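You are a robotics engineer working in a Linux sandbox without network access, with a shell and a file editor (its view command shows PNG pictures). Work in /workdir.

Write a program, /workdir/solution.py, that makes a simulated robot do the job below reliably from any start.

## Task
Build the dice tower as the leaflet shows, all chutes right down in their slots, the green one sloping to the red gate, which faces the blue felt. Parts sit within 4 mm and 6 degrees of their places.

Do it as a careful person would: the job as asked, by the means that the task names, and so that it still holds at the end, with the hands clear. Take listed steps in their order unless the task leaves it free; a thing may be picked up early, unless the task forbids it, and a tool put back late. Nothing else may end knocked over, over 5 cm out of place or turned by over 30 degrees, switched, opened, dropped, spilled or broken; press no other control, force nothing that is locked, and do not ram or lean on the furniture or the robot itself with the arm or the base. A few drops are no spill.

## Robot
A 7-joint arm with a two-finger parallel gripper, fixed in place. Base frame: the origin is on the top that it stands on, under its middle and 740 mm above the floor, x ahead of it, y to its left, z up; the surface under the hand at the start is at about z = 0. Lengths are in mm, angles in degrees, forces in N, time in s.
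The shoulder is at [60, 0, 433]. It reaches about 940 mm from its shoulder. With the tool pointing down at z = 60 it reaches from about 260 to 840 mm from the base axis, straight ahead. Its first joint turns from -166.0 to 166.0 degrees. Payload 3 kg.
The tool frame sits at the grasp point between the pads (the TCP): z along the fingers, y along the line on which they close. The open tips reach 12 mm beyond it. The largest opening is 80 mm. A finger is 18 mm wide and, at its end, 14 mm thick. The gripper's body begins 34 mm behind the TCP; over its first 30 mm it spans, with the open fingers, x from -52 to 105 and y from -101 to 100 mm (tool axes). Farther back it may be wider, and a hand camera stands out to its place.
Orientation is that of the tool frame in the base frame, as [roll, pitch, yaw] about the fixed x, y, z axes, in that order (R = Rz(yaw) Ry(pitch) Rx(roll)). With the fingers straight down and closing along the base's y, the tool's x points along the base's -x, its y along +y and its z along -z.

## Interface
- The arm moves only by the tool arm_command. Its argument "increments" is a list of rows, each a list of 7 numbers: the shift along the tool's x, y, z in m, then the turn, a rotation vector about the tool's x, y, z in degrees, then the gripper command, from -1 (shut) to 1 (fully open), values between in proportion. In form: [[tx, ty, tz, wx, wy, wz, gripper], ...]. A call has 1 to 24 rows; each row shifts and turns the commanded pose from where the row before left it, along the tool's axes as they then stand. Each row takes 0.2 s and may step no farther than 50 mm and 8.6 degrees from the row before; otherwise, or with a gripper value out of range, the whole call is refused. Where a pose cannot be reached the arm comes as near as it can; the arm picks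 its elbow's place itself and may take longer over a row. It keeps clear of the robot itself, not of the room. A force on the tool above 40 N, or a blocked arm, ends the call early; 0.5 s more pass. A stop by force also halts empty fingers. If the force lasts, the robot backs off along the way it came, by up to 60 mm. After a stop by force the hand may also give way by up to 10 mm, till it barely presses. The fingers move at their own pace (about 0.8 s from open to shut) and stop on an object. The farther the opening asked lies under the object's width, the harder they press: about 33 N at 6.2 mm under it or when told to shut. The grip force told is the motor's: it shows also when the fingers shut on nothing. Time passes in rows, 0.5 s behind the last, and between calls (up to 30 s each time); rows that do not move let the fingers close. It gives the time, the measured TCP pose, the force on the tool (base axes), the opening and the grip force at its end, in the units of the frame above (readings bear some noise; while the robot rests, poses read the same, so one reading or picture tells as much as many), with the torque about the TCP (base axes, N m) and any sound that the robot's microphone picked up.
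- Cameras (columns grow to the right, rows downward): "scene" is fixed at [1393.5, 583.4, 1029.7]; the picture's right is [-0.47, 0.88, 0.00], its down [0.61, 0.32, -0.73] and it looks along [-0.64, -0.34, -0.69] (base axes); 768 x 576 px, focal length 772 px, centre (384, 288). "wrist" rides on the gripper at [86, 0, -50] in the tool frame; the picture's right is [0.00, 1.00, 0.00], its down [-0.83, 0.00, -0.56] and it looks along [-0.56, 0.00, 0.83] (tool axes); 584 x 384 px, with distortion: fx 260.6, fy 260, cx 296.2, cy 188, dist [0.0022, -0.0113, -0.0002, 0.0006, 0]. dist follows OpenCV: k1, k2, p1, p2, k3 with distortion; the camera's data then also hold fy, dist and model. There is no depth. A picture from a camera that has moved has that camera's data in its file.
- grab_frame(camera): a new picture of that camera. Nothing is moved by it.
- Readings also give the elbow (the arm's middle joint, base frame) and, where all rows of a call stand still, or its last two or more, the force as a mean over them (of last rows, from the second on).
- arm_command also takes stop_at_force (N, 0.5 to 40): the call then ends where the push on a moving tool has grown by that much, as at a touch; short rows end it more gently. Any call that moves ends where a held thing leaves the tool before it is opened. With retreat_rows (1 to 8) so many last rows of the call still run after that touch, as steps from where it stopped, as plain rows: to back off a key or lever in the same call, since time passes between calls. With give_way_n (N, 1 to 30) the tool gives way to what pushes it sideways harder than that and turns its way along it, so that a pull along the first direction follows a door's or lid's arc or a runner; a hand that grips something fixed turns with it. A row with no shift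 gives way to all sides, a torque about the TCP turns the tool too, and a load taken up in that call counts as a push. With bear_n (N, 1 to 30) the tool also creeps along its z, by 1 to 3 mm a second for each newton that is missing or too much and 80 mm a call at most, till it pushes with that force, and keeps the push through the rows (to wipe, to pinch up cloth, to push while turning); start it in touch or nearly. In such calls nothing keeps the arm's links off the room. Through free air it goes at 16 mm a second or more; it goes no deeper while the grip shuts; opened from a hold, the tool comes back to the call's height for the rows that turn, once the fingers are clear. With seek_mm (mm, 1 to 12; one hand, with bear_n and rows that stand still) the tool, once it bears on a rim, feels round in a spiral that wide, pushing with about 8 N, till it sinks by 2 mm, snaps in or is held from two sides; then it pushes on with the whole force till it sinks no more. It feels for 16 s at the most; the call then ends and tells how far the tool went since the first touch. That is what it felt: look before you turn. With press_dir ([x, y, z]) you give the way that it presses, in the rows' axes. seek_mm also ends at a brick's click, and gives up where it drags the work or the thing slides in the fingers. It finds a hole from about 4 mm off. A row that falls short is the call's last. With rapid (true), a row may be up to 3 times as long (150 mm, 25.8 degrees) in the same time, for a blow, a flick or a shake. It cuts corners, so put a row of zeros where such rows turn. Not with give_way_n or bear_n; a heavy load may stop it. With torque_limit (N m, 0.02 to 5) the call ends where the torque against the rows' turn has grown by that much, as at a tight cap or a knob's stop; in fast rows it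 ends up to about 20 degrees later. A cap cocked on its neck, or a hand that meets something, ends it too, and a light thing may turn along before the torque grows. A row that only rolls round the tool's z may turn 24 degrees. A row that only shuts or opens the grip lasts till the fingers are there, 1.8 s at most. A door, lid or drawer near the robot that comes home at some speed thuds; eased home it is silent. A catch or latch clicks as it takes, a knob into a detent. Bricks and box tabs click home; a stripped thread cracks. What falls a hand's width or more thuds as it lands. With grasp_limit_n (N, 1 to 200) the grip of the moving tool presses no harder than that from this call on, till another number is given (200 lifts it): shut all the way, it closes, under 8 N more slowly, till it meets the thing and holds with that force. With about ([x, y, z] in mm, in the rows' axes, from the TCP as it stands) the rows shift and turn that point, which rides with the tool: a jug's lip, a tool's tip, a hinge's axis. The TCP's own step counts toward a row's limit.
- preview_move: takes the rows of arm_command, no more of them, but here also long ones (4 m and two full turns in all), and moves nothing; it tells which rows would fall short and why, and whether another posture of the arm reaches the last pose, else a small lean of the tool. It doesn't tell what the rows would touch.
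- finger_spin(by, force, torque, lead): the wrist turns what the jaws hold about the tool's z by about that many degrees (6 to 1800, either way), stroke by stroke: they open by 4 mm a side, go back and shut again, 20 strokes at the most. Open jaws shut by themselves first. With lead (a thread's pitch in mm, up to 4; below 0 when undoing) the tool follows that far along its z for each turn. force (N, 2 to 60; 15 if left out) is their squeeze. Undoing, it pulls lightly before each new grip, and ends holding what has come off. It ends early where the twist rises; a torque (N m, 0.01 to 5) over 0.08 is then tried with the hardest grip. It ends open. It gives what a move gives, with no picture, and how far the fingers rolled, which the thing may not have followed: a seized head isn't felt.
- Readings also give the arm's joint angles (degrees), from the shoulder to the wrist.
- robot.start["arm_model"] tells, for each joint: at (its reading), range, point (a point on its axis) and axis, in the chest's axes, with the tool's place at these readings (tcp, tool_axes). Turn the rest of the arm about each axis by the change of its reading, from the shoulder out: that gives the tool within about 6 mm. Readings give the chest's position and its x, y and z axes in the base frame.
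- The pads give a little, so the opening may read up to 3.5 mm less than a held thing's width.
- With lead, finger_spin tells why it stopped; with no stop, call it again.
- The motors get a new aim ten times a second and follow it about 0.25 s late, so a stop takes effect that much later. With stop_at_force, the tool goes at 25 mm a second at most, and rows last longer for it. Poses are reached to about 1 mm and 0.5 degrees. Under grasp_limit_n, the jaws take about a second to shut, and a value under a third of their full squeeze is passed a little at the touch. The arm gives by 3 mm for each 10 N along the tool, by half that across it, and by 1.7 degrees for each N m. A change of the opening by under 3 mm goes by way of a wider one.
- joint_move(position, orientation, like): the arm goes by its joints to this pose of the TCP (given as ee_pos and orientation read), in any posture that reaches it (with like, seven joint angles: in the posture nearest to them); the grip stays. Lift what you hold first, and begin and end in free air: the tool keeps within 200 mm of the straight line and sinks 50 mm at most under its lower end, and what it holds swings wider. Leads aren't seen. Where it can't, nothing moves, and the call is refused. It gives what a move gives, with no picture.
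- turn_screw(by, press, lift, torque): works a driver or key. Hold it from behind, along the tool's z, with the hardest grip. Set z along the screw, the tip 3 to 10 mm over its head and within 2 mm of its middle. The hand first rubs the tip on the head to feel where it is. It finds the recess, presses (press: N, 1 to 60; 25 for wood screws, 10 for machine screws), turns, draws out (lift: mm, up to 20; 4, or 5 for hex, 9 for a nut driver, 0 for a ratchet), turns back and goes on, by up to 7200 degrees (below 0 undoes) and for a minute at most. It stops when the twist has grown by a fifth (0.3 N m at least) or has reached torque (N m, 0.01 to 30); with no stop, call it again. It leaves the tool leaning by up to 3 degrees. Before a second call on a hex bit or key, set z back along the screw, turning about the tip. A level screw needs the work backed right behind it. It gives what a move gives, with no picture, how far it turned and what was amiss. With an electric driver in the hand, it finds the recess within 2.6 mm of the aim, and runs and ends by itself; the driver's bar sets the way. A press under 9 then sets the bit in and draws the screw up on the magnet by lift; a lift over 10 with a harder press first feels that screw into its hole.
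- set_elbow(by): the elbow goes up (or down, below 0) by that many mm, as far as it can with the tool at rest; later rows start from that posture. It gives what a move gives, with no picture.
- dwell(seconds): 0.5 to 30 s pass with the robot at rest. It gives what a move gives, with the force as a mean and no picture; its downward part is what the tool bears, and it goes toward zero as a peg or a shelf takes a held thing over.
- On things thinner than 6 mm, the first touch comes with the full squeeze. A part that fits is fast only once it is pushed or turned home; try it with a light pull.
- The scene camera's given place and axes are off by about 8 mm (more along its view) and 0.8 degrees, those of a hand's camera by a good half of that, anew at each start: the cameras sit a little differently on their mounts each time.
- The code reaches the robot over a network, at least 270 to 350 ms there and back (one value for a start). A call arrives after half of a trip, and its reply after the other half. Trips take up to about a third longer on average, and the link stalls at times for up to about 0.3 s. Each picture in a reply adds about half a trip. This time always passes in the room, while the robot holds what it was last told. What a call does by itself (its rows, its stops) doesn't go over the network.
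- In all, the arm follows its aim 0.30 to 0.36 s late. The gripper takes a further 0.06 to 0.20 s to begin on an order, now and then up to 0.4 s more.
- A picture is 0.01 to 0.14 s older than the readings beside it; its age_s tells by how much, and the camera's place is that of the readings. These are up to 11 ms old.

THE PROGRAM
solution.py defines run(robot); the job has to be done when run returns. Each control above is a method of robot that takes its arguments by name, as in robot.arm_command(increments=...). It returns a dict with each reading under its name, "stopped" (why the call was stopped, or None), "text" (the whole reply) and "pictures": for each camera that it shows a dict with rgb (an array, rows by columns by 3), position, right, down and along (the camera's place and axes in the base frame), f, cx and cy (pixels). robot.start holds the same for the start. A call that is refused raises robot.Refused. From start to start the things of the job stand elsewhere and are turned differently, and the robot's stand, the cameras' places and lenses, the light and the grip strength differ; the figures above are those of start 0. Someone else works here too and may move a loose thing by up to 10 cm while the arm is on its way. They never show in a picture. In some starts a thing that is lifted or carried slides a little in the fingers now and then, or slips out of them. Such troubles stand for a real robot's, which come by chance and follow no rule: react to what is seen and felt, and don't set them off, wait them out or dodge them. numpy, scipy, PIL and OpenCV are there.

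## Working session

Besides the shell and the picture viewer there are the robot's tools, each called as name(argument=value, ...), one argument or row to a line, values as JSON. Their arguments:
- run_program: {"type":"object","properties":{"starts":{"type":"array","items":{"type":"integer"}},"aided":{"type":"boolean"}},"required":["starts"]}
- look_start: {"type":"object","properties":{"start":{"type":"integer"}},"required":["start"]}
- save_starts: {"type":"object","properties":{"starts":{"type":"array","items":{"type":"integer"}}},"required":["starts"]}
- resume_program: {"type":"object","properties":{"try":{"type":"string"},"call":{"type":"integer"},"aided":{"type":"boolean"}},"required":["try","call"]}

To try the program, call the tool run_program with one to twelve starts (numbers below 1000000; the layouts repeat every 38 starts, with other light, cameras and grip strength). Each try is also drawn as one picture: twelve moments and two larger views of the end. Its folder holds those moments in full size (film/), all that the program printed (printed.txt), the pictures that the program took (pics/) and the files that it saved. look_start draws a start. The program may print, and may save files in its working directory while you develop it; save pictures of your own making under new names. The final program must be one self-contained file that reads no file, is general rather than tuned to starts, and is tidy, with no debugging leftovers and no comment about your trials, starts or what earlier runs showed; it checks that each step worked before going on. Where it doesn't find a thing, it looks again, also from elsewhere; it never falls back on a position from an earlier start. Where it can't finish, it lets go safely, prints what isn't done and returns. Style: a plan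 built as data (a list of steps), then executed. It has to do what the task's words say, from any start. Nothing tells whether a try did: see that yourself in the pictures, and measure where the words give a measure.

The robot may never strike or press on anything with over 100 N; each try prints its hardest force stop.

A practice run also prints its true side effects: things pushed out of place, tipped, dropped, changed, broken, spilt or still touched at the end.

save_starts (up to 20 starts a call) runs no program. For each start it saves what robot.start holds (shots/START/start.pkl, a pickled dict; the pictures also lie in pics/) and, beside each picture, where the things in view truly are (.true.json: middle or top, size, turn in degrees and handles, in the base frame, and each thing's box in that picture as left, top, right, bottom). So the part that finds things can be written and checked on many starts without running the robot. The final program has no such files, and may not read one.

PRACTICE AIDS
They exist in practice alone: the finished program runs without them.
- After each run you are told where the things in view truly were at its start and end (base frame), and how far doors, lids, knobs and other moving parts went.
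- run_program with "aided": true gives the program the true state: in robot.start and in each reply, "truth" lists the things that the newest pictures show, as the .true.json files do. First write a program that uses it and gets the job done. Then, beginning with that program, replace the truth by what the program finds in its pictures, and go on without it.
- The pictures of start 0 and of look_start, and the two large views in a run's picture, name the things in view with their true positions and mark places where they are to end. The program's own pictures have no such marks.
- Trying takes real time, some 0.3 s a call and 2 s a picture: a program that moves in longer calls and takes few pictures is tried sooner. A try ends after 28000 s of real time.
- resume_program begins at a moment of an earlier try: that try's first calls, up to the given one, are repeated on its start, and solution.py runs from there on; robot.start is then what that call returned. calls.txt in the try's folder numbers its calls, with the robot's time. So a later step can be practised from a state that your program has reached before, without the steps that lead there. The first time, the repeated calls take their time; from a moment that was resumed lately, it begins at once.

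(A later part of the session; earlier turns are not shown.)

```bash
cd /workdir && cat src/f_hand.py src/g_room.py
```

```text
# --------------------------------------------------------------------------- robot controls


class Trouble(Exception):
    """A step did not work out."""


class Hand:
    """The robot's controls in terms of tool poses; keeps the commanded pose and the last readings."""

    def __init__(self, robot):
        self.robot = robot
        self.jaws = 1.0
        self.note(robot.start)
        self.aim = self.pose

    def note(self, reply):
        self.pose = frame(Rotation.from_euler("xyz", reply["orientation"], degrees=True).as_matrix(), reply["ee_pos"])
        self.q = np.array(reply["joint angles"], float)
        self.opening = reply["grip_width"]
        self.stopped = reply.get("stopped")
        if self.stopped:
            self.aim = self.pose
        return self.stopped

    def follow(self, poses, **options):
        for first in range(0, len(poses), 24):
            batch = [self.aim] + poses[first:first + 24]
            steps = [untwist(inv(a) @ b) for a, b in zip(batch, batch[1:])]
            rows = [[*(step[:3] / 1000).tolist(), *step[3:].tolist(), self.jaws] for step in steps]
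            self.aim = batch[-1]
            if self.note(self.robot.arm_command(increments=rows, **options)):
                if "row's line" in self.stopped:
                    self.aim = min(subdivide(batch, 0.2, 1)[::-1], key=lambda pose: gap(pose, self.pose)[0])
                break
        return self.stopped

    def move(self, *path, mm=20.0, degrees=6.0):
        """Follows straight lines through poses in free air, and comes to rest."""
        if self.follow(subdivide([self.aim, *path], mm, degrees) + [path[-1]]):
            raise Trouble(f"the arm was stopped ({self.stopped})")
        if gap(self.pose, self.aim)[0] > 6:
            self.aim = self.pose
            raise Trouble("the arm fell short")

    def feel(self, *path, force, mm=1.2):
        """Follows straight lines slowly till the tool touches something; tells whether it did."""
        stopped = self.follow(subdivide([self.aim, *path], mm, 1.5) + [path[-1]], stop_at_force=force)
        if stopped and "force" not in stopped:
            raise Trouble(f"the arm was stopped ({stopped})")
        return bool(stopped)

    def settle(self, within=0.5):
        """Takes out what the joints' friction leaves of the tool's error."""
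        goal = self.aim
        for _ in range(2):
            error = (goal - self.pose)[:3, 3]
            if np.linalg.norm(error) > within:
                self.move(shift(*0.8 * error) @ self.aim)

    def rest(self, seconds=0.5):
        self.note(self.robot.dwell(seconds=seconds))

    def set_jaws(self, opening):
        self.jaws = float(np.clip(opening / 40 - 1, -1, 1))
        self.follow([self.aim] * 4)

    def hop(self, q):
        """Goes straight by the joints to a posture."""
        for leg in short_legs(self.q, q):
            pose = tool_pose(leg)
            angles = Rotation.from_matrix(pose[:3, :3]).as_euler("xyz", degrees=True)
            try:
                reply = self.robot.joint_move(position=pose[:3, 3].tolist(), orientation=angles.tolist(),
                                              like=leg.tolist())
            except self.robot.Refused as refusal:
                raise Trouble(f"the arm found no way ({refusal})")
            self.aim = pose
            if self.note(reply):
                raise Trouble(f"the arm was stopped ({self.stopped})")


# ------------------------------------------------------------------- knowing the work place

SHAPES = {"base": BASE, "leaflet": LEAFLET, "chute tray": CHUTE_TRAY, "wall tray": WALL_TRAY, "crown": CROWN,
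          "first side wall": SIDE_WALL, "second side wall": SIDE_WALL, "green chute": LONG_CHUTE,
          "first yellow chute": SHORT_CHUTE, "second yellow chute": SHORT_CHUTE,
          "red wall": RED_WALL, "blue wall": BLUE_WALL}
# The tray that a plate comes on, and its slot in that tray's rack.
RACKS = {"first side wall": ("chute tray", -55, -65), "second side wall": ("chute tray", -55, 5),
         "green chute": ("chute tray", 55, 75), "first yellow chute": ("chute tray", 55, 5),
         "second yellow chute": ("chute tray", 55, -65),
         "red wall": ("wall tray", -55, -65), "blue wall": ("wall tray", -55, 5)}
TRAYS = ("chute tray", "wall tray")
DOWN = ry(180)
RAISED = (-15, 0, 115, 0, 105, 0)          # joints 2 to 7 with the hand high and the elbow over the shoulder


def up(mm):
    return shift(0, 0, mm)


def viewpoint(target, azimuth, elevation, distance):
    """The tool pose from which the wrist camera looks at a point."""
    return shift(*target) @ rz(azimuth) @ ry(90 + elevation) @ rz(90) @ up(-distance) @ inv(MOUNT)


def outward(point, *turns):
    """Compass directions, counted from the one that leads from the shoulder to a point."""
    return [heading(point - SHOULDER) + turn for turn in turns]


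def covering_balls(shape, pose):
    radius = max(10.0, shape.half.min())
    axes = [middle + span(max(half - radius / 2, 0), int(np.ceil(half / radius)))
            if half > radius else middle for middle, half in zip(shape.middle, shape.half)]
    centres = apply(pose, grid(*axes))
    return np.c_[centres, np.full(len(centres), radius)]


class Room:
    """Keeps track of where the things are, looks at them, and moves the arm between them."""

    def __init__(self, robot):
        self.hand = Hand(robot)
        self.things = {name: Thing(name, shape) for name, shape in SHAPES.items()}
        self.correction = {"wrist": np.eye(4), "scene": np.eye(4)}
        self.white = {}
        self.margin = 25.0
        self.limits = []
        self.racked = set(RACKS)
        self.built = []

    # ---- what is where

    @property
    def tower(self):
        return self.things["base"].pose @ TOWER

    def known(self, without=()):
        return [thing for thing in self.things.values() if thing.pose is not None and thing.name not in without]

    def table_frame(self):
        """From the kit's row on the table: x leads from tray to tray, y toward the leaflet (a mirrored frame will do)."""
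        first, second, leaflet = (self.things[name].pose[:3, 3] for name in (*TRAYS, "leaflet"))
        along = unit(second - first)
        back = unit(leaflet - first - along * ((leaflet - first) @ along))
        return frame(np.array([along, back, Z]).T, first)

    def fence(self):
        """Boxes behind the leaflet and past both trays: the arm stays over the table, for walls may stand there."""
        table = self.table_frame()
        leaflet, tray = (apply(inv(table), self.things[name].pose[:3, 3]) for name in ("leaflet", TRAYS[1]))
        return [(table @ shift(x, y), np.full(3, 2000.0))
                for x, y in ((0, leaflet[1] + 2230), (-2400, 0), (tray[0] + 2400, 0))]

    def boxes(self, without=()):
        out = list(self.limits)
        for thing in self.known(without):
            if thing.shape is LEAFLET:
                out.append((thing.pose @ BOARD @ shift(0, 60, 148), np.array([210, 60, 150]) + self.margin + 3))
            elif thing.name in TRAYS:
                out.append((thing.pose @ up(6), np.array([125, 130, 6]) + self.margin))
                out.append((thing.pose @ shift(-55, -30, 13), np.array([37, 48, 13]) + self.margin))
            elif not thing.held:
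                out.append(thing.box(self.margin))
        return out

    def load(self):
        held = [covering_balls(thing.shape, thing.pose) for thing in self.known() if thing.held]
        return np.concatenate([finger_balls(self.hand.opening)] + held)

    def set_pose(self, name, pose):
        """Notes a thing's new place, and that of all that stands in it."""
        thing = self.things[name]
        for part, (tray, x, y) in RACKS.items():
            if tray == name and part in self.racked:
                self.things[part].pose = pose @ shift(x, y, TRAY_FLOOR)
        if name == "base":
            for part in self.built:
                self.things[part].pose = pose @ inv(thing.pose) @ self.things[part].pose
        thing.pose = pose

    def ground(self, point):
        """The height of the table, or of the floor of a tray, under a point."""
        on_tray = any((np.abs(apply(inv(self.things[tray].pose), point)[:2]) < (120, 125)).all() for tray in TRAYS)
        return TRAY_FLOOR if on_tray else 0.0

    # ---- moving and looking

    def go(self, q):
        for margin in (30.0, 15.0):
            way = route(self.hand.q, q, self.boxes(), self.load(), margin)
            if way:
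                for posture in way:
                    self.hand.hop(posture)
                self.hand.rest()
                return
        raise Trouble("no free way for the arm")

    def picture(self, camera="wrist", data=None):
        data = data or self.hand.robot.grab_frame(camera=camera)["pictures"][camera]
        return Picture(data, self.correction[camera], self.hand.q, self.hand.opening, camera == "wrist",
                       self.white.get(camera))

    def look(self, target, azimuths, elevations, distances, thing=None):
        """Takes a wrist picture of a point from the handiest of the given views; earlier ones are preferred."""
        boxes, load, best, posture = self.boxes(), self.load(), -np.inf, None
        views = [(0.01 * i + 0.06 * j + 0.12 * k, viewpoint(target, azimuth, elevation, distance))
                 for (i, azimuth), (j, elevation), (k, distance)
                 in itertools.product(enumerate(azimuths), enumerate(elevations), enumerate(distances))]
        for cost, pose in sorted(views, key=lambda view: view[0]):
            if worth(1.0) - cost < best:
                break
            value, _, q = best_posture([[pose]], boxes, self.hand.q, load, step=7.0)
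            if thing is not None and value - cost > best:
                cost += 1.5 * self.hidden_share(thing, (pose @ MOUNT)[:3, 3])
            if value - cost > best:
                best, posture = value - cost, q
        if posture is None:
            raise Trouble("no place to look from")
        self.go(posture)
        return self.picture()

    def hidden_share(self, thing, eye):
        points = apply(thing.pose, thing.shape.points[::7])
        hidden = np.zeros(len(points), bool)
        for other in self.known([thing.name]):
            if not other.held:
                hidden |= other.shape.hides(apply(inv(other.pose), eye), apply(inv(other.pose), points))
        return hidden.mean()

    def measure(self, name, pictures, doubt, enough, pivot=(0, 0, 0)):
        """Refines a thing's place by its edges, if they are found well enough; tells whether they were."""
        thing = self.things[name]
        found = Thing(name, thing.shape, thing.pose, thing.held)
        result = fit(pictures, found, self.known([name]), doubt, pivot)
        if result.quality >= enough:
            self.set_pose(name, found.pose)
        return result.quality >= enough

    def confirm_base(self, picture):
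        """Tells whether a picture shows the base near its place; a small change counts only in part."""
        before = self.things["base"].pose
        if not self.measure("base", [picture], (1.5, 1.5, 0, 0, 0, 0.7), 0.45, TOWER[:3, 3]):
            return False
        distance, angle = gap(before @ TOWER, self.tower)
        if distance < 3 and angle < 1.5:
            self.set_pose("base", before)
            self.measure("base", [picture], (0.15, 0.15, 0, 0, 0, 0.12), 0.0, TOWER[:3, 3])
        return True

    # ---- finding the kit

    def mask_leaflet(self, pictures):
        """Keeps the leaflet's drawings from being taken for the parts that they show."""
        pose = self.things["leaflet"].pose
        for picture in pictures if pose is not None else ():
            corners = apply(pose, on_board(span(210, 9), span(148, 7) + 148))
            ahead = (corners - picture.pose[:3, 3]) @ picture.pose[:3, 2] > 30
            if ahead.sum() > 2:
                cv2.fillConvexPoly(picture.free, cv2.convexHull(picture.project(corners[ahead]).astype(np.int32)), 0)

    def survey(self):
        """Finds the large things in the scene camera's pictures, with the arm raised out of their way."""
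        hand, start = self.hand, self.hand.robot.start["pictures"]["scene"]
        pictures = [self.picture("scene", start)]
        self.white["scene"] = pictures[0].white
        eye, along = pictures[0].pose[:3, 3], pictures[0].pose[:3, 2]
        middle = eye - along * eye[2] / along[2]
        area = middle + grid(span(480, 17), span(480, 17), (0, 160))

        def in_view(q):
            view = Picture(start, np.eye(4), q, 80, False, self.white["scene"])
            return view.free[view.index(view.project(area))].mean()

        hand.move(up(max(0, 440 - hand.aim[2, 3])) @ hand.aim)
        wanted = {"leaflet": 0.7, "base": 0.75, "chute tray": 0.75, "wall tray": 0.75}
        for q in sorted((np.r_[azimuth, RAISED] for azimuth in outward(middle, 0, 30, -30)), key=in_view, reverse=True):
            hand.hop(q)
            hand.rest()
            pictures.append(self.picture("scene"))
            for name, enough in list(wanted.items()):
                pose, quality = SIGNS[name].spot(pictures, middle, 700)
                trace("spot", name, quality)
                if quality > enough:
                    self.set_pose(name, pose)
                    del wanted[name]
                self.mask_leaflet(pictures)
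            if not wanted:
                self.limits = self.fence()
                return
        raise Trouble("cannot find the " + " and the ".join(wanted))

    def overview(self, point, turns=(0, 45, -45, 90, -90)):
        picture = self.look(point, outward(point, *turns), (75, 62, 50), (400, 470, 340))
        self.white.setdefault("wrist", picture.white)
        return picture

    def locate(self, name):
        """Finds a thing near its last known place from above, and measures it roughly."""
        thing = self.things[name]
        centre = apply(thing.pose, thing.shape.middle)
        pictures = []
        for turns in ((0, 45, -45, 90, -90), (70, 110, 140), (-70, -110, -140)):
            pictures.append(self.overview(centre, turns))
            if name != "leaflet":
                self.mask_leaflet(pictures[-1:])
            pose, quality = SIGNS[name].spot(pictures, centre, 200, step=7.0)
            trace("spot", name, quality)
            if quality > 0.7:
                found = Thing(name, thing.shape, pose)
                fit(pictures, found, [], (5, 5, 0, 0, 0, 2.5))
                self.set_pose(name, found.pose)
                return pictures
        raise Trouble(f"cannot find the {name}")

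    def spot_crown(self, picture, around, radius):
        self.mask_leaflet([picture])
        pose, quality = SIGNS["crown"].spot([picture], around, radius, (TRAY_FLOOR, 0), step=7.0)
        trace("spot crown", quality)
        if quality < 0.8:
            return False
        pose, _ = SIGNS["crown"].spot([picture], pose[:3, 3], 50, (self.ground(pose[:3, 3]),), step=4.0)
        self.things["crown"].pose = pose
        return self.measure("crown", [picture], (3, 3, 0, 0, 0, 3), 0.3)

    def calibrate_camera(self):
        """Measures the wrist camera's mount on the base, then finds all things again with that camera."""
        base = self.things["base"]
        rough = base.pose
        overviews = self.locate("base")
        target = apply(base.pose, (-25, 0, 28))
        pictures = [self.look(target, outward(target, *turns), elevations, (165, 200, 240))
                    for turns, elevations in (((0, 20, -20), (85, 75)), ((80, 100, 60), (60, 70)),
                                              ((-80, -100, -60), (60, 70)), ((0, 25, -25), (42, 50)))]
        quality = calibrate(pictures, base, self.correction["wrist"])
        trace("calibrate", quality, untwist(self.correction["wrist"]))
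        if min(quality) < 0.35:
            raise Trouble("the pictures of the base do not agree")
        offset = shift(*(base.pose - rough)[:3, 3])
        for name in ("leaflet", *TRAYS):
            self.set_pose(name, offset @ self.things[name].pose)
        self.margin = 12.0
        self.locate("leaflet")
        overviews = self.locate("wall tray") + overviews + self.locate("chute tray")
        any(self.spot_crown(picture, self.things["wall tray"].pose[:3, 3], 420) for picture in overviews)
        self.margin, self.limits = 2.0, self.fence()
```

```bash
cd /workdir && cat src/h_build.py
```

```text
# ---------------------------------------------------------------------------------- building

# How a part goes into the tower. It always goes in along its own -z.
#   seats:    its place in the tower's frame; more than one where it may be turned round
#   grips:    tool poses in the part's frame, each with a cost
#   approach: offsets from the seat, in the tower's frame, that lead up to it
#   let_go:   how far short of the seat the fingers have to let go of it
#   play:     sideways offsets to try in turn where it catches
#   force:    the push that counts as catching
#   guides:   parts of the tower that it has to pass through or over
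Fitting = namedtuple("Fitting", "part seats grips approach let_go play force guides")

SIDE_WALLS = ("first side wall", "second side wall")
END_WALLS = ("red wall", "blue wall")


def search_pattern(pitch, doubt, count):
    """Offsets on a grid, the likeliest first."""
    offsets = grid(np.arange(-6, 7) * pitch, np.arange(-6, 7) * pitch, 0)
    return offsets[np.argsort(np.linalg.norm(offsets[:, :2] / doubt, axis=1), kind="stable")[1:count + 1]]


def fingertip(turn):
    """The lowest point of the shut fingers, from the TCP, for a tool that is turned like this."""
    lean = turn[2, 0]
    return turn[:3, :3] @ (-9 * np.sign(lean) * (abs(lean) > 0.1), 0, 12)


def edge_grips(part, depth, steepest):
    """Grips on a plate's top edge, upright or tilted in its plane, with the fingertips so far down it."""
    turns = [(rz(turn) @ ry(tilt) @ DOWN, abs(tilt) / 100)
             for tilt in sorted(range(-steepest, steepest + 1, 10), key=abs) for turn in (0, 180)]
    return [(up(SHAPES[part].middle[2] * 2 - depth - fingertip(turn)[2]) @ turn, cost) for turn, cost in turns]


def wall_fitting(part, seats, aside=0.0, let_go=0.0):
    grips = edge_grips(part, 18 if let_go else 26, 30 if aside else 40)
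    approach = [np.array([aside, 0, TAB + 25]), Z * (TAB + 14), Z * (TAB + 5)]
    return Fitting(part, seats, grips, approach, let_go, search_pattern(1.2, (1.6, 1), 26), 7, ())


def chute_fitting(part, slot, nose):
    depth = (28 - SLOTS[slot][2] * SLOTS[slot][0]) * np.sqrt(2) + SLOT_WIDTH / 2
    seats = [up(0.6) @ slot_frame(slot) @ rz(turn) @ up(-nose) for turn in (0, 180)]
    grips = edge_grips(part, 22, 20 if slot == "top" else 0)
    approach = [seats[0][:3, 2] * (nose + depth + out) for out in (50, 16, 6)]
    return Fitting(part, seats, grips, approach, 0.0, search_pattern(1.0, (3.2, 1), 22), 4, SIDE_WALLS)


def crown_fitting():
    seats = [up(WALL_HEIGHT - SKIRT) @ rz(turn) for turn in (0, 90, 180, 270)]
    grips = [(up(25.5) @ rz(side) @ shift(0, 33.2) @ rz(turn) @ ry(tilt) @ DOWN, abs(tilt) / 150)
             for tilt in (0, 15, -15, 30, -30) for side in (0, 90, 180, 270) for turn in (0, 180)]
    approach = [Z * (SKIRT + height) for height in (35, 16, 6)]
    return Fitting("crown", seats, grips, approach, 0.0, search_pattern(2.0, (1, 1), 20), 5, SIDE_WALLS + END_WALLS)


RIM_GRIPS = [(shift(x, y, 26) @ rz(yaw + turn) @ ry(tilt) @ DOWN, abs(tilt) / 100 + x / 600)
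             for x, y, yaw in ((15, 47, 0), (15, -47, 0), (60, 47, 0), (60, -47, 0), (102, 0, 90))
             for turn in (0, 180) for tilt in (0,)]
# Moves of the base with their costs; those that leave it within 45 mm and 27 degrees of its place come first.
BASE_MOVES = sorted(((np.hypot(x, y) / 500 + abs(turn) / 300 + 0.15 * (np.hypot(x, y) > 45 or abs(turn) > 27),
                      shift(x, y) @ rz(turn))
                     for x, y, turn in grid(span(60, 7), span(60, 7), (0, 13, -13, 26, -26, 40, -40, 55, -55, 70, -70))),
                    key=lambda option: option[0])


class Builder(Room):
    """Puts the parts into the tower."""

    def __init__(self, robot):
        super().__init__(robot)
        self.way_out = []

    def leave(self):
        """Backs out of a narrow place the way that the hand came."""
        way, self.way_out = self.way_out, []
        if way:
            self.hand.move(*way, mm=8)

    def paths(self, fitting, grip, tower=None):
        """For each seat, the tool's path from free air to where it lets go."""
        tower = self.tower if tower is None else tower
        return [[tower @ shift(*offset) @ seat @ grip for offset in fitting.approach]
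                + [tower @ seat @ up(fitting.let_go) @ grip] for seat in fitting.seats]

    # ---- making room

    def reach_of(self, fittings, base):
        """How easily the arm gets to the hardest of some parts' places, with the base at a pose."""
        boxes, least = self.boxes(["base", *self.built, *(fitting.part for fitting in fittings)]), 1.0
        for fitting in fittings:
            best = 0.0
            for path in self.paths(fitting, fitting.grips[0][0], base @ TOWER):
                if best < least:
                    best = usable_postures([path[0], path[-1]], boxes, finger_balls(14), 8.0)[1].max(initial=best)
            least = min(least, best)
        return least

    def base_fits(self, target):
        """Whether the base can slide to a pose without touching anything or nearing the table's front edge."""
        base, table = self.things["base"].pose, inv(self.table_frame())
        rim = np.array([apply(between(base, target, share), border(105, 50, 8, 9).tolist() + grid(
            (-105, 105), (-50, 50), 8).tolist()) for share in np.linspace(0, 1, 7)])
        room = box_clearance(rim, 0.0, self.boxes(["base", *self.built]) + STAND)
        return room.min() >= min(room[0], 12) and (table @ target)[1, 3] >= min((table @ base)[1, 3] - 5, -40)

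    def base_grip(self, target):
        """A grip on the rim of the base's felt tray that can slide it to a pose: the tool's path and first posture."""
        base, best, choice = self.things["base"].pose, -np.inf, None
        for grip, cost in RIM_GRIPS:
            slide = [between(base, target, share) @ grip for share in np.linspace(0, 1, 4)]
            path = [up(50) @ slide[0], *slide, up(50) @ slide[-1]]
            value, _, q = best_posture([path], self.boxes(["base", *self.built]), self.hand.q, finger_balls(24), 8.0)
            if value - cost > best and rate(q[None], path[:2], self.boxes(["base"]), finger_balls(24))[0] > 0:
                best, choice = value - cost, (grip, q)
        return choice

    def slide_base(self, target, grip, q):
        """Takes the base by its rim and slides it on the table."""
        hand, base = self.hand, self.things["base"]
        self.go(q)
        hand.set_jaws(24)
        if not self.confirm_base(self.picture()):
            self.locate("base")
            raise Trouble("the base has moved")
        self.way_out = [up(50) @ base.pose @ grip]
        hand.move(up(25) @ base.pose @ grip, mm=10)
        if hand.feel(base.pose @ grip, force=8, mm=3):
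            raise Trouble("the fingers met something at the base")
        hand.set_jaws(0)
        trace("closed on rim", hand.opening)
        if abs(hand.opening - 5.5) < 2.5:
            hand.feel(*(between(base.pose, target, share) @ grip for share in np.linspace(0, 1, 6)[1:]), force=20, mm=3)
            self.set_pose("base", level(hand.aim @ inv(grip)))
        hand.set_jaws(24)
        self.way_out = [up(50) @ hand.aim]
        self.leave()
        if not self.measure("base", [self.picture()], (3, 3, 0, 0, 0, 2), 0.5):
            self.locate("base")

    def make_room(self, fittings):
        """Turns and shifts the base, as little as will do, if the arm cannot get at the places of these parts."""
        for _ in range(3):
            base = self.things["base"].pose
            now = self.reach_of(fittings, base)
            trace("reach", now)
            if now > 0.4:
                return
            best, choice = now + 0.1, None
            for cost, move in BASE_MOVES:
                if 0.7 - cost < best:
                    break
                if self.base_fits(base @ move):
                    ease = self.reach_of(fittings, base @ move)
                    grip = self.base_grip(base @ move) if min(ease, 0.7) - cost > best else None
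                    if grip:
                        best, choice = min(ease, 0.7) - cost, (base @ move, *grip)
            if choice is None:
                break
            trace("slide base", untwist(inv(base) @ choice[0]), best)
            self.slide_base(*choice)
        if self.reach_of(fittings, self.things["base"].pose) <= 0:
            raise Trouble("the arm cannot get at the tower")

    # ---- picking

    def view_plate(self, part):
        """Measures a plate in its rack, and which way round it stands; returns the picture if it is there."""
        height = part.shape.middle[2] * 2
        yaw = heading(part.pose[:3, 0])
        picture = self.look(apply(part.pose, (0, 0, height * 0.62)),
                            [yaw + turn for turn in (55, 125, -55, -125, 80, -100, 100, -80)],
                            (42, 52), (190, 230) if height > 100 else (140, 180), part)
        trials = [Thing(part.name, part.shape, part.pose @ rz(turn)) for turn in (0, 180)[:1 + (part.shape is SIDE_WALL)]]
        quality = [fit([picture], trial, self.known([part.name]), (4, 3, 0.1, 0.2, 0.1, 1.2)).quality for trial in trials]
        if max(quality) > 0.45:
            part.pose = trials[np.argmax(quality)].pose
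            return picture
        return None

    def view_crown(self, crown):
        centre = apply(crown.pose, crown.shape.middle)
        picture = self.look(centre, outward(centre, 0, 40, -40, 80, -80, 120, -120, 180), (70, 58), (160, 200), crown)
        return picture if self.measure("crown", [picture], (2.5, 2.5, 0.3, 0, 0, 2), 0.45) else None

    def find(self, part):
        """Returns a close picture of a part where it waits; looks further round if it has been moved."""
        if part.name in RACKS:
            picture = self.view_plate(part)
            if picture is None:
                self.locate(RACKS[part.name][0])
                picture = self.view_plate(part)
        else:
            picture = self.view_crown(part) if part.pose is not None else None
            for name in ("crown", "wall tray", "base", "chute tray"):
                pose = self.things[name].pose
                if picture is None and pose is not None and self.spot_crown(self.overview(pose[:3, 3]), pose[:3, 3], 300):
                    picture = self.view_crown(part)
        if picture is None:
            raise Trouble(f"cannot find the {part.name}")
        return picture

    def choose_grip(self, part, fitting):
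        """The grip, and the posture above it, that suit both picking and placing and keep the carry short."""
        pick_boxes, place_boxes = self.boxes([part.name]), self.boxes([part.name, *self.built])
        best, choice = -np.inf, None
        for grip, cost in fitting.grips:
            if worth(1.0) - cost < best:
                continue
            at = part.pose @ grip
            picks, pick_ease, pick_strain = usable_postures([up(45) @ at, at], pick_boxes, finger_balls(34))
            for path in self.paths(fitting, grip) if len(picks) and worth(pick_ease.max()) - cost > best else ():
                places, place_ease, place_strain = usable_postures(path, place_boxes, finger_balls(14), step=6.0)
                if not len(places):
                    continue
                value = (worth(np.minimum(pick_ease[:, None], place_ease)) - cost - (pick_strain[:, None] + place_strain) / 2
                         - np.linalg.norm(picks[:, None] - places, axis=2) / 900
                         - np.linalg.norm(picks - self.hand.q, axis=1)[:, None] / 4000).max(1)
                if value.max() > best:
                    best, choice = value.max(), (grip, picks[value.argmax()])
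        if choice is None:
            raise Trouble(f"no grip on the {part.name} is within reach")
        trace("grip", part.name, untwist(choice[0] @ DOWN), best, choice[1])
        return choice

    def pick(self, part, fitting):
        hand = self.hand
        pictures = [self.find(part)]
        grip, q = self.choose_grip(part, fitting)
        self.go(q)
        hand.set_jaws(34)
        pictures.append(self.picture())
        doubt = (0.7, 0.7, 0.1, 0.2, 0.1, 0.5)
        if not (self.measure(part.name, pictures[1:], doubt, 0.4) and self.measure(part.name, pictures, doubt, 0.4)):
            raise Trouble(f"the {part.name} has moved")
        at = part.pose @ grip
        self.way_out = [up(45) @ at]
        hand.move(up(26) @ at, mm=10)
        if hand.feel(at, force=8, mm=3):
            raise Trouble(f"the fingers met something at the {part.name}")
        hand.settle()
        hand.set_jaws(0)
        thickness = 11 if part.shape is CROWN else 5
        trace("closed", hand.opening)
        if abs(hand.opening - thickness) > 2.5:
            hand.set_jaws(34)
            raise Trouble(f"the fingers missed the {part.name}")
        slip = untwist(inv(self.picture().tool) @ part.pose @ grip)
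        trace("in hand", slip)
        part.pose, part.held = twist(slip * [1, 0, 1, 0, 1, 0]) @ inv(grip), True
        self.racked.discard(part.name)
        if hand.feel(up(22) @ hand.aim, force=15, mm=4):
            raise Trouble(f"the {part.name} is stuck")
        self.leave()
        self.check_hold(part, self.picture())

    def check_hold(self, part, picture):
        pivot = inv(part.pose)[:3, 3]
        if part.shape is CROWN:
            self.measure(part.name, [picture], (2, 0.4, 2, 0.5, 3, 0.5), 0.4, pivot)
        else:
            fit([picture], Thing(part.name, part.shape, part.pose, True), [], (3, 0.3, 4, 0.3, 3, 0.3), pivot)

    # ---- placing

    def aim_at(self, part, fitting, seat):
        """Looks at the tower from where the hand is; returns where the seat is, or None if the tower has moved."""
        picture = self.picture()
        self.check_hold(part, picture)
        seen = self.confirm_base(picture)
        place = self.tower @ seat
        offsets = []
        for name in fitting.guides:
            wall = self.things[name]
            seen |= self.measure(name, [picture], (0.4, 0.4, 0.1, 0.8, 0.2, 0.5), 0.55, (0, 0, TAB))
            offsets.append(apply(wall.pose, Z * (seat @ shift(*part.shape.middle))[2, 3]))
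            trace("wall", name, untwist(inv(self.tower) @ wall.pose)[[0, 1, 5]], apply(inv(self.tower), offsets[-1]))
        if not seen:
            return None
        if offsets:
            middle = apply(inv(self.tower), np.mean(offsets[:2], 0))
            if len(offsets) > 2:
                middle[0] = apply(inv(self.tower), np.mean(offsets[2:], 0))[0]
            place = self.tower @ shift(*middle[:2]) @ seat
        return place

    def carry(self, part, fitting):
        """Brings the held part to the mouth of its seat; returns the seat and the hand's error there."""
        hand = self.hand
        for _ in range(3):
            _, index, q = best_posture(self.paths(fitting, inv(part.pose)), self.boxes(self.built), hand.q, finger_balls(14))
            if q is None:
                raise Trouble(f"the place of the {part.name} is out of reach")
            self.go(q)
            seat = fitting.seats[index]
            place = self.aim_at(part, fitting, seat)
            if place is not None:
                way = [shift(*self.tower[:3, :3] @ offset) @ place @ inv(part.pose) for offset in fitting.approach]
                self.way_out = way[1::-1]
                if hand.feel(way[1], way[2], force=5, mm=4):
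                    raise Trouble(f"the {part.name} met something on its way")
                hand.rest()
                error = apply(hand.pose, part.pose[:3, 3]) - apply(hand.aim, part.pose[:3, 3])
                place = self.aim_at(part, fitting, seat)
                if place is not None:
                    return place, error
                self.leave()
            self.locate("base")
        raise Trouble("the base does not stay in its place")

    def feel_in(self, part, fitting, place, error):
        """Slides the held part into its place; where it catches, backs off and tries again a little to the side."""
        hand = self.hand

        def tool(offset, height):
            return shift(*-error) @ place @ shift(*offset) @ up(height) @ inv(part.pose)

        def height_now():
            return (inv(place) @ hand.pose @ part.pose)[2, 3]

        centre = offset = np.zeros(3)
        lowest, tries, way = np.inf, iter(()), [tool(offset, height_now() - 1.5)]
        while True:
            touched = hand.feel(*way, tool(offset, fitting.let_go or -5), force=fitting.force)
            height = height_now()
            trace("feel", touched, offset[:2], height, untwist(inv(place) @ hand.pose @ part.pose))
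            if height < fitting.let_go + 5:
                return
            if height < lowest - 4:
                lowest, centre, tries = height, offset, iter(fitting.play)
            way = [tool(offset, height + 4)]
            step = next(tries, None)
            if step is None:
                raise Trouble(f"the {part.name} does not go in")
            offset = centre + step
            way.append(tool(offset, height + 4))

    def release(self, part, place):
        hand = self.hand
        hand.set_jaws(hand.opening + 10)
        part.pose, part.held = place, False

    def press_home(self, part, fitting):
        """Presses on a plate's top edge with the shut fingertips; the depth of the touch shows that it is home."""
        hand = self.hand
        held = inv(part.pose) @ hand.aim
        grip = frame(held[:3, :3], part.shape.middle * 2 - fingertip(held))
        hand.move(part.pose @ up(grip[2, 3] + 22 - held[2, 3]) @ held, part.pose @ up(22) @ grip, mm=6)
        hand.set_jaws(0)
        touched = hand.feel(part.pose @ up(6) @ grip, force=fitting.force, mm=2.5) or hand.feel(
            part.pose @ up(-5) @ grip, force=fitting.force)
        height = (inv(part.pose) @ hand.pose)[2, 3] - grip[2, 3]
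        trace("press", touched, height)
        if not touched or height > 3:
            raise Trouble(f"the {part.name} is not home")

    def install(self, fitting):
        part = self.things[fitting.part]
        if not part.held:
            self.pick(part, fitting)
        place, error = self.carry(part, fitting)
        self.feel_in(part, fitting, place, error)
        self.release(part, place)
        self.built.append(part.name)
        self.way_out = [place @ up(75) @ inv(place) @ self.hand.aim]
        if part.shape is not CROWN:
            self.press_home(part, fitting)
        self.leave()
        self.measure(part.name, [self.picture()], (0.5, 0.5, 1, 1, 0.5, 0.5), 0.4)


# ------------------------------------------------------------------------------------ the plan

Step = namedtuple("Step", "title action arguments")

CHUTES = (chute_fitting("green chute", "low", 34), chute_fitting("first yellow chute", "middle", 14),
          chute_fitting("second yellow chute", "top", 14))

PLAN = [
    Step("find the kit", Builder.survey, ()),
    Step("measure the camera's mount", Builder.calibrate_camera, ()),
    Step("set the base to hand", Builder.make_room, (CHUTES,)),
    Step("stand the first side wall", Builder.install, (wall_fitting("first side wall", [shift(0, WALL_OFFSET)]),)),
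    Step("stand the second side wall", Builder.install, (wall_fitting("second side wall", [shift(0, -WALL_OFFSET)]),)),
    Step("slide in the green chute", Builder.install, (CHUTES[0],)),
    Step("slide in the middle chute", Builder.install, (CHUTES[1],)),
    Step("slide in the top chute", Builder.install, (CHUTES[2],)),
    Step("stand the red gate wall", Builder.install,
         (wall_fitting("red wall", [shift(WALL_OFFSET) @ rz(90), shift(WALL_OFFSET) @ rz(-90)], aside=25),)),
    Step("stand the blue wall", Builder.install,
         (wall_fitting("blue wall", [shift(-WALL_OFFSET) @ rz(90), shift(-WALL_OFFSET) @ rz(-90)], aside=-25, let_go=11),)),
    Step("put on the crown", Builder.install, (crown_fitting(),)),
]


def run(robot):
    builder = Builder(robot)
    for step in PLAN:
        step.action(builder, *step.arguments)
```

```bash
cd /workdir && cat dev.py dev_tail.py ed.py rep.py show.py sim.py
```

```text
"""dev.py [last step] [run folder, step to resume]"""
import sys,glob,base64,pickle
src=''.join(open(f).read() for f in sorted(glob.glob('/workdir/src/[a-z]_*.py')))
open('/workdir/k.py','w').write(src+'\ndef trace(*a): pass\n')
last=int(sys.argv[1]) if len(sys.argv)>1 else 99
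tail=open('/workdir/dev_tail.py').read()+f'\n_LAST={last}\n'
if len(sys.argv)>3:
    d=glob.glob(f'/workdir/runs/{sys.argv[2]}*')[0]; raw=open(f'{d}/ck{sys.argv[3]}.pkl','rb').read()
    tail+=f'_RESUME=pickle.loads(base64.b64decode({base64.b64encode(raw)!r}))\n'
    print('resume',d,'call',pickle.loads(raw)['calls'])
else: tail+='_RESUME=None\n'
open('/workdir/solution.py','w').write(src+tail)
compile(src+tail,'s','exec')


# ======== dev wrapper ========
import pickle, base64, os, sys, time as _time, traceback
np.set_printoptions(precision=2, suppress=True, linewidth=250)
_S = dict(calls=0, pics=0, fits=0, B=None)
def _fmt(a):
    if isinstance(a, (float, np.floating)): return f"{a:.2f}"
    if isinstance(a, (list, tuple)): return "[" + " ".join(_fmt(x) for x in a) + "]"
    return str(a)
def trace(*a):
    with open("trace.txt", "a") as f: f.write(f"[{_S['calls']}] " + " ".join(_fmt(x) for x in a) + "\n")
class _Count:
    def __init__(s, r): s._r = r; s.start = r.start; s.Refused = r.Refused
    def __getattr__(s, n):
        f = getattr(s._r, n)
        def g(**k):
            _S['calls'] += 1
            r = f(**k)
            if r.get('stopped'): trace('STOP', n, r['stopped'][:60], r.get('ft_force'), r.get('wrist_torque')); open('stops.txt', 'a').write(r['text'] + '\n\n')
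            _S['t'] = r.get('time'); _S['f'] = r.get('ft_force'); _S['tq'] = r.get('wrist_torque')
            if 'truth' in r: _S['truth'] = r['truth']
            if n == 'joint_move': trace('  hop', np.array(r['joint angles']), np.array(r['ee_pos']), r['grip_width'], r['time'])
            for key in r:
                if 'sound' in key or 'micro' in key or 'heard' in key: trace('SOUND', key, r[key])
            return r
        return g
_pic0 = Room.picture
def _pic(self, camera="wrist", data=None):
    d = data or self.hand.robot.grab_frame(camera=camera)["pictures"][camera]
    p = _pic0(self, camera, d); p.n = _S['pics'] = _S['pics'] + 1
    trace('pic', p.n, camera)
    T = _S.get('truth')
    if T is not None:
        T = T['things'] if isinstance(T, dict) else T
        for t in self.things.values():
            if t.held and T:
                est = apply(t.seen_at(p), t.shape.middle)
                b = min(T, key=lambda e: np.linalg.norm(np.array(e['centre']) - est))
                trace('  TRUTH held', b['name'], 'err(tool)', (np.array(b['centre']) - est) @ self.hand.pose[:3, :3], 'tilt', b['tilt'], 'est', np.degrees(np.arccos(t.seen_at(p)[2, 2])), 'yaw', b['yaw'], 'est', heading(t.seen_at(p)[:3, 0]))
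    pickle.dump(dict(data={k: v for k, v in d.items() if k != 'rgb'}, png=cv2.imencode('.png', np.asarray(d['rgb']))[1], camera=camera, q=self.hand.q, opening=self.hand.opening, corr=self.correction[camera].copy(), white=p.white,
                     things={n: (t.pose, t.held) for n, t in self.things.items()}, pose=self.hand.pose, truth=T), open(f"p{p.n:03d}.pkl", "wb"))
    return p
Room.picture = _pic
_fit0 = fit
def fit(pictures, thing, others, doubt, pivot=(0, 0, 0), **k):
    before = thing.pose
    r = _fit0(pictures, thing, others, doubt, pivot, **k)
    _S['fits'] += 1
    trace('  fit', _S['fits'], thing.name, 'held' if thing.held else '', 'pics', [getattr(p, 'n', 0) for p in pictures], f"q {r.quality:.2f} n {r.count}", r.moved, r.spread)
    with open("fits.pkl", "ab") as f:
        pickle.dump(dict(id=_S['fits'], name=thing.name, held=thing.held, before=before, after=thing.pose, pics=[getattr(p, 'n', 0) for p in pictures], corr=pictures[0].correction.copy(), doubt=doubt, pivot=pivot, others=[(o.name, o.pose, o.held) for o in others if o is not thing]), f)
    return r
def _state(B):
    d = {k: v for k, v in B.__dict__.items() if k not in ('hand', 'things', 'scene_pictures')}
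    return dict(d=d, things={n: {k: v for k, v in t.__dict__.items() if k != 'shape'} for n, t in B.things.items()}, aim=B.hand.aim, jaws=B.hand.jaws, calls=_S['calls'], pics=_S['pics'], fits=_S['fits'])
def _wrap(i, step):
    def action(B, *a):
        if _RESUME is not None and i < _RESUME['step']: return
        if _RESUME is not None and not _S.get('loaded'):
            _S['loaded'] = True
            B.__dict__.update(_RESUME['d'])
            for n, v in _RESUME['things'].items(): B.things[n].__dict__.update(v)
            B.hand.aim, B.hand.jaws = _RESUME['aim'], _RESUME['jaws']
            _S.update(calls=_RESUME['calls'], pics=_RESUME['pics'], fits=_RESUME['fits'])
        if i > _LAST: return
        if not os.path.exists(f"ck{i}.pkl"):
            B.hand.rest()
            pickle.dump(dict(_state(B), step=i), open(f"ck{i}.pkl", "wb"))
        trace('==== step', i, step.title, 't', _S.get('t'), 'cpu', _time.process_time())
        try: return step.action(B, *a)
        except Exception as e:
            trace('TROUBLE', repr(e) if isinstance(e, Trouble) else traceback.format_exc()); raise
    return step._replace(action=action)
PLAN = [_wrap(i, s) for i, s in enumerate(PLAN)]
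_run0 = run
def run(robot):
    try: _run0(_Count(robot))
    except Trouble as e: print('TROUBLE', e)
def sub(f,a,b):
    import glob; f=glob.glob(f'/workdir/src/{f}_*.py')[0]
    s=open(f).read(); assert s.count(a)==1,(f,a,s.count(a)); open(f,'w').write(s.replace(a,b))
def btw(f,a,b,new):
    import glob; f=glob.glob(f'/workdir/src/{f}_*.py')[0]
    s=open(f).read(); assert s.count(a)==1,(f,a,s.count(a)); i=s.index(a); j=s.index(b,i) if b else len(s); open(f,'w').write(s[:i]+new+s[j:])
"""rep.py run-prefix: one block per start"""
import sys,glob,re,numpy as np
for d in sorted(glob.glob(f'/workdir/runs/{sys.argv[1]}*'),key=lambda d:int(re.findall(r'start(\d+)',d)[0])):
    s=int(re.findall(r'start(\d+)',d)[0]); out=[]; feels=0; t=''
    for l in open(d+'/trace.txt'):
        l=l.rstrip()
        if '====' in l:
            if feels>1: out.append(f'hops{feels}')
            feels=0; t=l.split(' t ')[1]; out.append('|'+l.split()[3])
        elif '] feel' in l: feels+=1
        elif 'TRUTH' in l:
            e=np.array(re.findall(r'err\(tool\) \[(.*?)\]',l)[0].split(),float); tl=re.findall(r'tilt (\S+) est (\S+)',l)[0]
            if np.abs(e).max()>2.4 or abs(float(tl[0])-float(tl[1]))>1.2: out.append(f'SLIDE{l.split()[0]}{e.round(1).tolist()} tilt {tl[0]}/{tl[1]}')
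        elif 'TROUBLE' in l or 'SOUND' in l or 'NOTE' in l or ('STOP' in l and 'force on the tool changed' not in l): out.append(l[:150])
        elif 'slide base' in l: out.append('shift')
        elif 'spot' in l and float(l.split()[-1])<(.7 if 'leaflet' in l else .8): out.append(l)
    if feels>1: out.append(f'hops{feels}')
    print(s,f'(L{s%38})',' '.join(out),'t',t,'::',open(d+'/printed.txt').read().strip()[:300])
"""show.py run f12 p7 ... : overlays of fits / plain pictures"""
import sys,glob,pickle
from k import *
def rundir(r): return glob.glob(f'/workdir/runs/{r}*')[0]
def getpic(d,n,corr=None):
    x=pickle.load(open(f'{d}/p{n:03d}.pkl','rb')); data=dict(x['data'],rgb=cv2.imdecode(x['png'],1))
    p=Picture(data,x['corr'] if corr is None else corr,x['q'],x['opening'],x['camera']=='wrist',x['white']); p.x=x; p.n=n; return p
def getfits(d):
    out={}
    with open(f'{d}/fits.pkl','rb') as f:
        while True:
            try: x=pickle.load(f); out[x['id']]=x
            except EOFError: return out
def mk(name,pose,held):
    t=Thing(name,SHAPES[name],pose); t.held=held; return t
def draw(p,things=(),others=(),S=1.6,gamma=.75):
    im=cv2.resize((255*(p.rgb[:,:,::-1]/255)**gamma).astype(np.uint8),None,fx=S,fy=S,interpolation=cv2.INTER_CUBIC)
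    for t in things:
        e=find_edges(p,t,list(others),np.zeros(3),3)
        if e is None: continue
        miss,w=nearest_steps(e,np.zeros(len(e.pixels)),.8)
        for u,m,ww in zip(e.pixels,miss,w):
            cv2.circle(im,tuple(np.round(((u+.5)*S-.5)*8).astype(int).tolist()),7,(0,255,0) if ww>.25 else (255,0,255),-1,cv2.LINE_AA,3)
    if p.tool is not None: im=im[::-1,::-1].copy()
    else: im=cv2.resize(im,(int(584*S),int(384*S)))
    cv2.putText(im,str(p.n),(5,25),0,.8,(0,255,255),2)
    return im
def tile(ims,name='v/a.jpg',cols=None):
    cols=cols or (1 if len(ims)==1 else 2 if len(ims)<=4 else 3)
    ims=ims+[np.zeros_like(ims[0])]*(-len(ims)%cols)
    cv2.imwrite('/workdir/'+name,np.vstack([np.hstack(ims[i:i+cols]) for i in range(0,len(ims),cols)]))
if __name__=='__main__':
    d=rundir(sys.argv[1]); ims=[]; S=1.4 if len(sys.argv)<=6 else 1.0
    for a in sys.argv[2:]:
        if a[0]=='f':
            F=getfits(d); fs=[F[int(i)] for i in a[1:].split(',')]; f=fs[0]
            ims.append(draw(getpic(d,f['pics'][-1],f['corr']),[mk(g['name'],g['after'],g['held']) for g in fs],[mk(*o) for o in f['others'] if o[0] not in [g['name'] for g in fs]],S))
        else: ims.append(draw(getpic(d,int(a[1:])),S=S))
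    tile(ims)
"""offline: the whole plan with a fake robot and perfect vision; reports the motion"""
import k
from ease import *
class Fake:
    class Refused(Exception): pass
    def __init__(s,n):
        s.start=pickle.load(open(f'shots/{n}/start.pkl','rb')); s.q=np.array(s.start['joint angles']); s.w=80; s.log=[]; s.B=None; s.n=n
        a=L[n]['a']; F=rz(a); lf=apply(inv(F),L[n]['leaflet'][:3,3]); ch=apply(inv(F),L[n]['chute tray'][:3,3])
        s.walls=[(F@shift(0,lf[1]+280+2000),np.full(3,2000.)),(F@shift(ch[0]-470-2000),np.full(3,2000.))]; s.wall=999; s.F=F; s.front=lf[1]-520; s.over=-999; s.jr=999
    def reply(s):
        p=tool_pose(s.q); s.chk(s.q[None])
        return {'ee_pos':p[:3,3],'orientation':Rotation.from_matrix(p[:3,:3]).as_euler('xyz',degrees=True),'joint angles':s.q,'grip_width':s.w,'stopped':None}
    def chk(s,q):
        upper,fore,wrist,tool,elbow=chain(q)
        for l,b in((upper,UPPER_BALLS),(elbow,ELBOW_BALLS),(fore,FORE_BALLS),(wrist,WRIST_BALLS),(tool,HAND_BALLS)): s.wall=min(s.wall,box_clearance(place_balls(l,b),b[:,3],s.walls).min())
        if any(t.held for t in s.B.things.values()): s.over=max(s.over,(s.front-apply(inv(s.F),tool[1])[:,1]).max())
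        s.jr=min(s.jr,joint_room(q).min())
    def arm_command(s,increments,**kw):
        p=tool_pose(s.q)
        for r in increments:
            p=p@twist(np.r_[np.array(r[:3])*1000,r[3:6]]); s.q=track([s.q],p,20)[0][0]; s.w=max((r[6]+1)*40,s.thick); s.chk(s.q[None])
        return s.reply()
    def joint_move(s,position,orientation,like):
        q=s.q+(np.array(like)-s.q)*np.linspace(0,1,30)[:,None]; s.chk(q); at=chain(q)[3][1]
        s.log.append((any(t.held for t in s.B.things.values()),np.linalg.norm(np.diff(at,axis=0),axis=1).sum(),at[:,2].max(),np.abs(q[-1]-q[0]).max(),q[-1])); s.q=np.array(like); return s.reply()
    def dwell(s,seconds): return s.reply()
class P: pass
class Sim(Builder):
    def picture(s,*a):
        p=P(); p.tool=s.hand.pose; p.white=0; return p
    def measure(s,*a,**kw): return True
    def locate(s,name): s.overview(apply(s.things[name].pose,s.things[name].shape.middle)); return []
    def spot_crown(s,*a): return True
    def check_hold(s,*a): pass
    def press_home(s,*a): pass
    def feel_in(s,part,f,place,error): s.hand.move(place@up(f.let_go)@inv(part.pose))
k.fit=lambda *a,**kw: Fit(.9,1,0,0)
k.calibrate=lambda *a: [1]
notes=[]
k.trace=lambda *a: notes.append(a) if a[0] in('reach','slide base') else None
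for n in map(int,sys.argv[1:]):
    R_=Fake(n); B=setup(n,Sim,R_); R_.B=B; R_.thick=5; t0=time.time(); notes.clear()
    rng=np.random.default_rng(n)
    B.hand.hop(np.r_[heading(B.tower[:3,3]-SHOULDER),RAISED]); B.margin=25.; out=''
    for st in PLAN[1:]:
        R_.thick=11 if 'crown' in st.title else 5; R_.log.clear()
        try: st.action(B,*st.arguments)
        except Trouble as e: out+=f' !!{st.title}: {e}'; break
        c=[l for l in R_.log if l[0]]
        if c: out+=' |%d %4.0f z%3.0f j%3.0f'%(len(c),sum(l[1] for l in c),max(l[2] for l in c),sum(l[3] for l in c))
        elif R_.log: out+=' |(%d)'%len(R_.log)
    print('%2d'%n,'wall %3.0f over %4.0f jr %2.0f'%(R_.wall,R_.over,R_.jr),out,'%.0fs'%(time.time()-t0),[(a[1][[0,1,5]].round().tolist() if a[0]!='reach' else round(float(a[1]),2)) for a in notes],flush=True)
```

```bash
cd /workdir && grep -n -A45 "==== step 4" runs/015_start48/trace.txt | cut -c1-260 | head -70; python3 show.py 015_start48 p22 p23 p24 p25
```

```text
91:[75] ==== step 4 stand the second side wall t 167.40 cpu 35.45
92-[76]   hop [ -37.3   -7.1   -4.6  164.1   15.    34.4 -152.7] [ 303.5 -200.5  215.3] 0.00 175.00
93-[78] pic 20 wrist
94-[78]   fit 29 second side wall  pics [20] q 0.53 n 228 [-2.15  0.98  0.01  0.15  0.08  0.34] [0.25 0.36 0.1  0.13 0.08 0.32]
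95-[78]   fit 30 second side wall  pics [20] q 0.83 n 226 [ 2.55 -0.44  0.01 -0.21 -0.12  0.44] [0.22 0.28 0.1  0.11 0.08 0.29]
96-[78] grip second side wall [  0.     0.   162.89 -46.59   0.   173.87] 0.06 [  91.88   79.25  -80.62  163.38   66.     66.81 -105.  ]
97-[79]   hop [ -12.6    2.6  -30.3  143.6    0.6   58.1 -137.8] [ 333.  -257.5  249.2] 0.00 183.40
98-[80]   hop [   5.    24.3  -54.3  132.2   20.1   72.4 -127.6] [ 314.4 -288.3  222.5] 0.00 185.30
99-[81]   hop [  43.8   48.9  -74.9  144.5   32.7   71.  -115.7] [ 276. -223.  199.] 0.00 187.60
100-[82]   hop [  85.5   78.   -97.7  156.3   49.3   71.6 -107. ] [ 332.9 -181.9  306.4] 0.00 190.00
101-[83]   hop [  91.4   75.2  -81.1  163.8   63.7   63.2 -103.5] [ 296.  -156.8  216. ] 0.00 191.70
102-[86] pic 21 wrist
103-[86]   fit 31 second side wall  pics [21] q 0.81 n 110 [-0.25 -0.77  0.   -0.05 -0.    0.18] [0.34 0.24 0.1  0.09 0.09 0.23]
104-[86]   fit 32 second side wall  pics [20 21] q 0.81 n 336 [-0.    0.13 -0.04  0.02 -0.07 -0.04] [0.18 0.2  0.08 0.08 0.07 0.18]
105-[91] closed 4.70
106-[92] pic 22 wrist
107-[92] in hand [ 0.04  0.48 -0.42  0.05  0.07 -0.22]
108-[95] pic 23 wrist
109-[95]   TRUTH held slotted side wall err(tool) [-5.53  0.52  9.57] tilt 0 est 0.29 yaw -137.00 est -136.87
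110-[95]   fit 33 second side wall held pics [23] q 0.84 n 82 [ 2.74 -0.15 -3.22 -0.24  0.6  -0.06] [0.7  0.18 2.55 0.1  0.31 0.22]
111-[96]   hop [  81.2   73.9 -105.8  149.    39.2   74.1 -106.4] [ 359.1 -197.4  366.5] 4.20 215.10
112-[97]   hop [104.3  40.8 -68.6 135.7  18.   47.5 -70.3] [470.2 190.7 215.4] 4.20 217.60
113-[99] pic 24 wrist
114-[99]   TRUTH held slotted side wall err(tool) [-5.61  0.42  9.46] tilt 0 est 0.08 yaw -89.00 est -89.02
115-[99]   fit 34 second side wall held pics [24] q 0.71 n 86 [ 1.17  0.11  1.52 -0.23 -0.23  0.18] [0.77 0.18 3.11 0.11 0.39 0.23]
116-[99]   fit 35 base  pics [24] q 0.75 n 163 [-0.08 -1.19 -0.   -0.    0.    0.06] [0.17 0.17 0.   0.   0.   0.12]
117-[99]   fit 36 base  pics [24] q 0.69 n 174 [-0.   -0.01  0.   -0.    0.   -0.18] [0.11 0.11 0.   0.   0.   0.09]
118-[102] pic 25 wrist
119-[102]   TRUTH held slotted side wall err(tool) [-5.72 -0.6   8.65] tilt 0 est 0.15 yaw -89.00 est -89.04
120-[102]   fit 37 second side wall held pics [25] q 0.86 n 82 [ 2.56 -0.44 -5.09  0.19  0.6  -0.32] [0.71 0.16 2.65 0.1  0.31 0.22]
121-[102]   fit 38 base  pics [25] q 0.76 n 174 [ 0.14 -1.22 -0.   -0.    0.    0.2 ] [0.14 0.15 0.   0.   0.   0.11]
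122-[102]   fit 39 base  pics [25] q 0.69 n 163 [ 0.05 -0.02  0.    0.   -0.   -0.13] [0.1  0.11 0.   0.   0.   0.08]
123-[103] STOP arm_command stopped in row 16: the force on the tool changed by as much  [-1.00 0.20 0.50] [0.02 0.00 0.03]
124-[103] feel True [0. 0.] 11.80 [ 0.77  1.82 11.8   0.   -0.37  0.2 ]
125-[104] STOP arm_command stopped in row 13: the force on the tool changed by as much  [0.80 0.50 0.50] [-0.02 0.03 -0.01]
126-[104] feel True [-1.2  0. ] 11.80 [-0.02  0.93 11.8   0.   -0.17  0.2 ]
127-[105] STOP arm_command stopped in row 13: the force on the tool changed by as much  [0.30 -1.00 1.10] [0.05 0.00 0.04]
128-[105] feel True [1.2 0. ] 11.79 [ 0.63  1.41 11.79 -0.    0.03  0.2 ]
129-[106] STOP arm_command stopped in row 14: the force on the tool changed by as much  [0.50 0.90 0.80] [-0.02 -0.06 0.02]
130-[106] feel True [ 0.  -1.2] 11.79 [ 0.29  0.12 11.79  0.   -0.07  0.2 ]
131-[107] STOP arm_command stopped in row 13: the force on the tool changed by as much  [0.00 0.10 0.40] [-0.02 0.04 0.01]
132-[107] feel True [0.  1.2] 11.69 [ 0.03  2.17 11.69 -0.09 -0.07  0.15]
133-[108] STOP arm_command stopped in row 15: the force on the tool changed by as much  [1.00 -1.10 2.20] [-0.07 -0.05 0.02]
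134-[108] feel True [-1.2 -1.2] 11.60 [-0.94 -0.66 11.6   0.   -0.17  0.1 ]
135-[109] STOP arm_command stopped in row 13: the force on the tool changed by as much  [-0.60 -1.00 0.40] [-0.03 0.06 -0.01]
136-[109] feel True [-1.2  1.2] 11.69 [-1.47  2.2  11.69 -0.09 -0.07  0.15]
```

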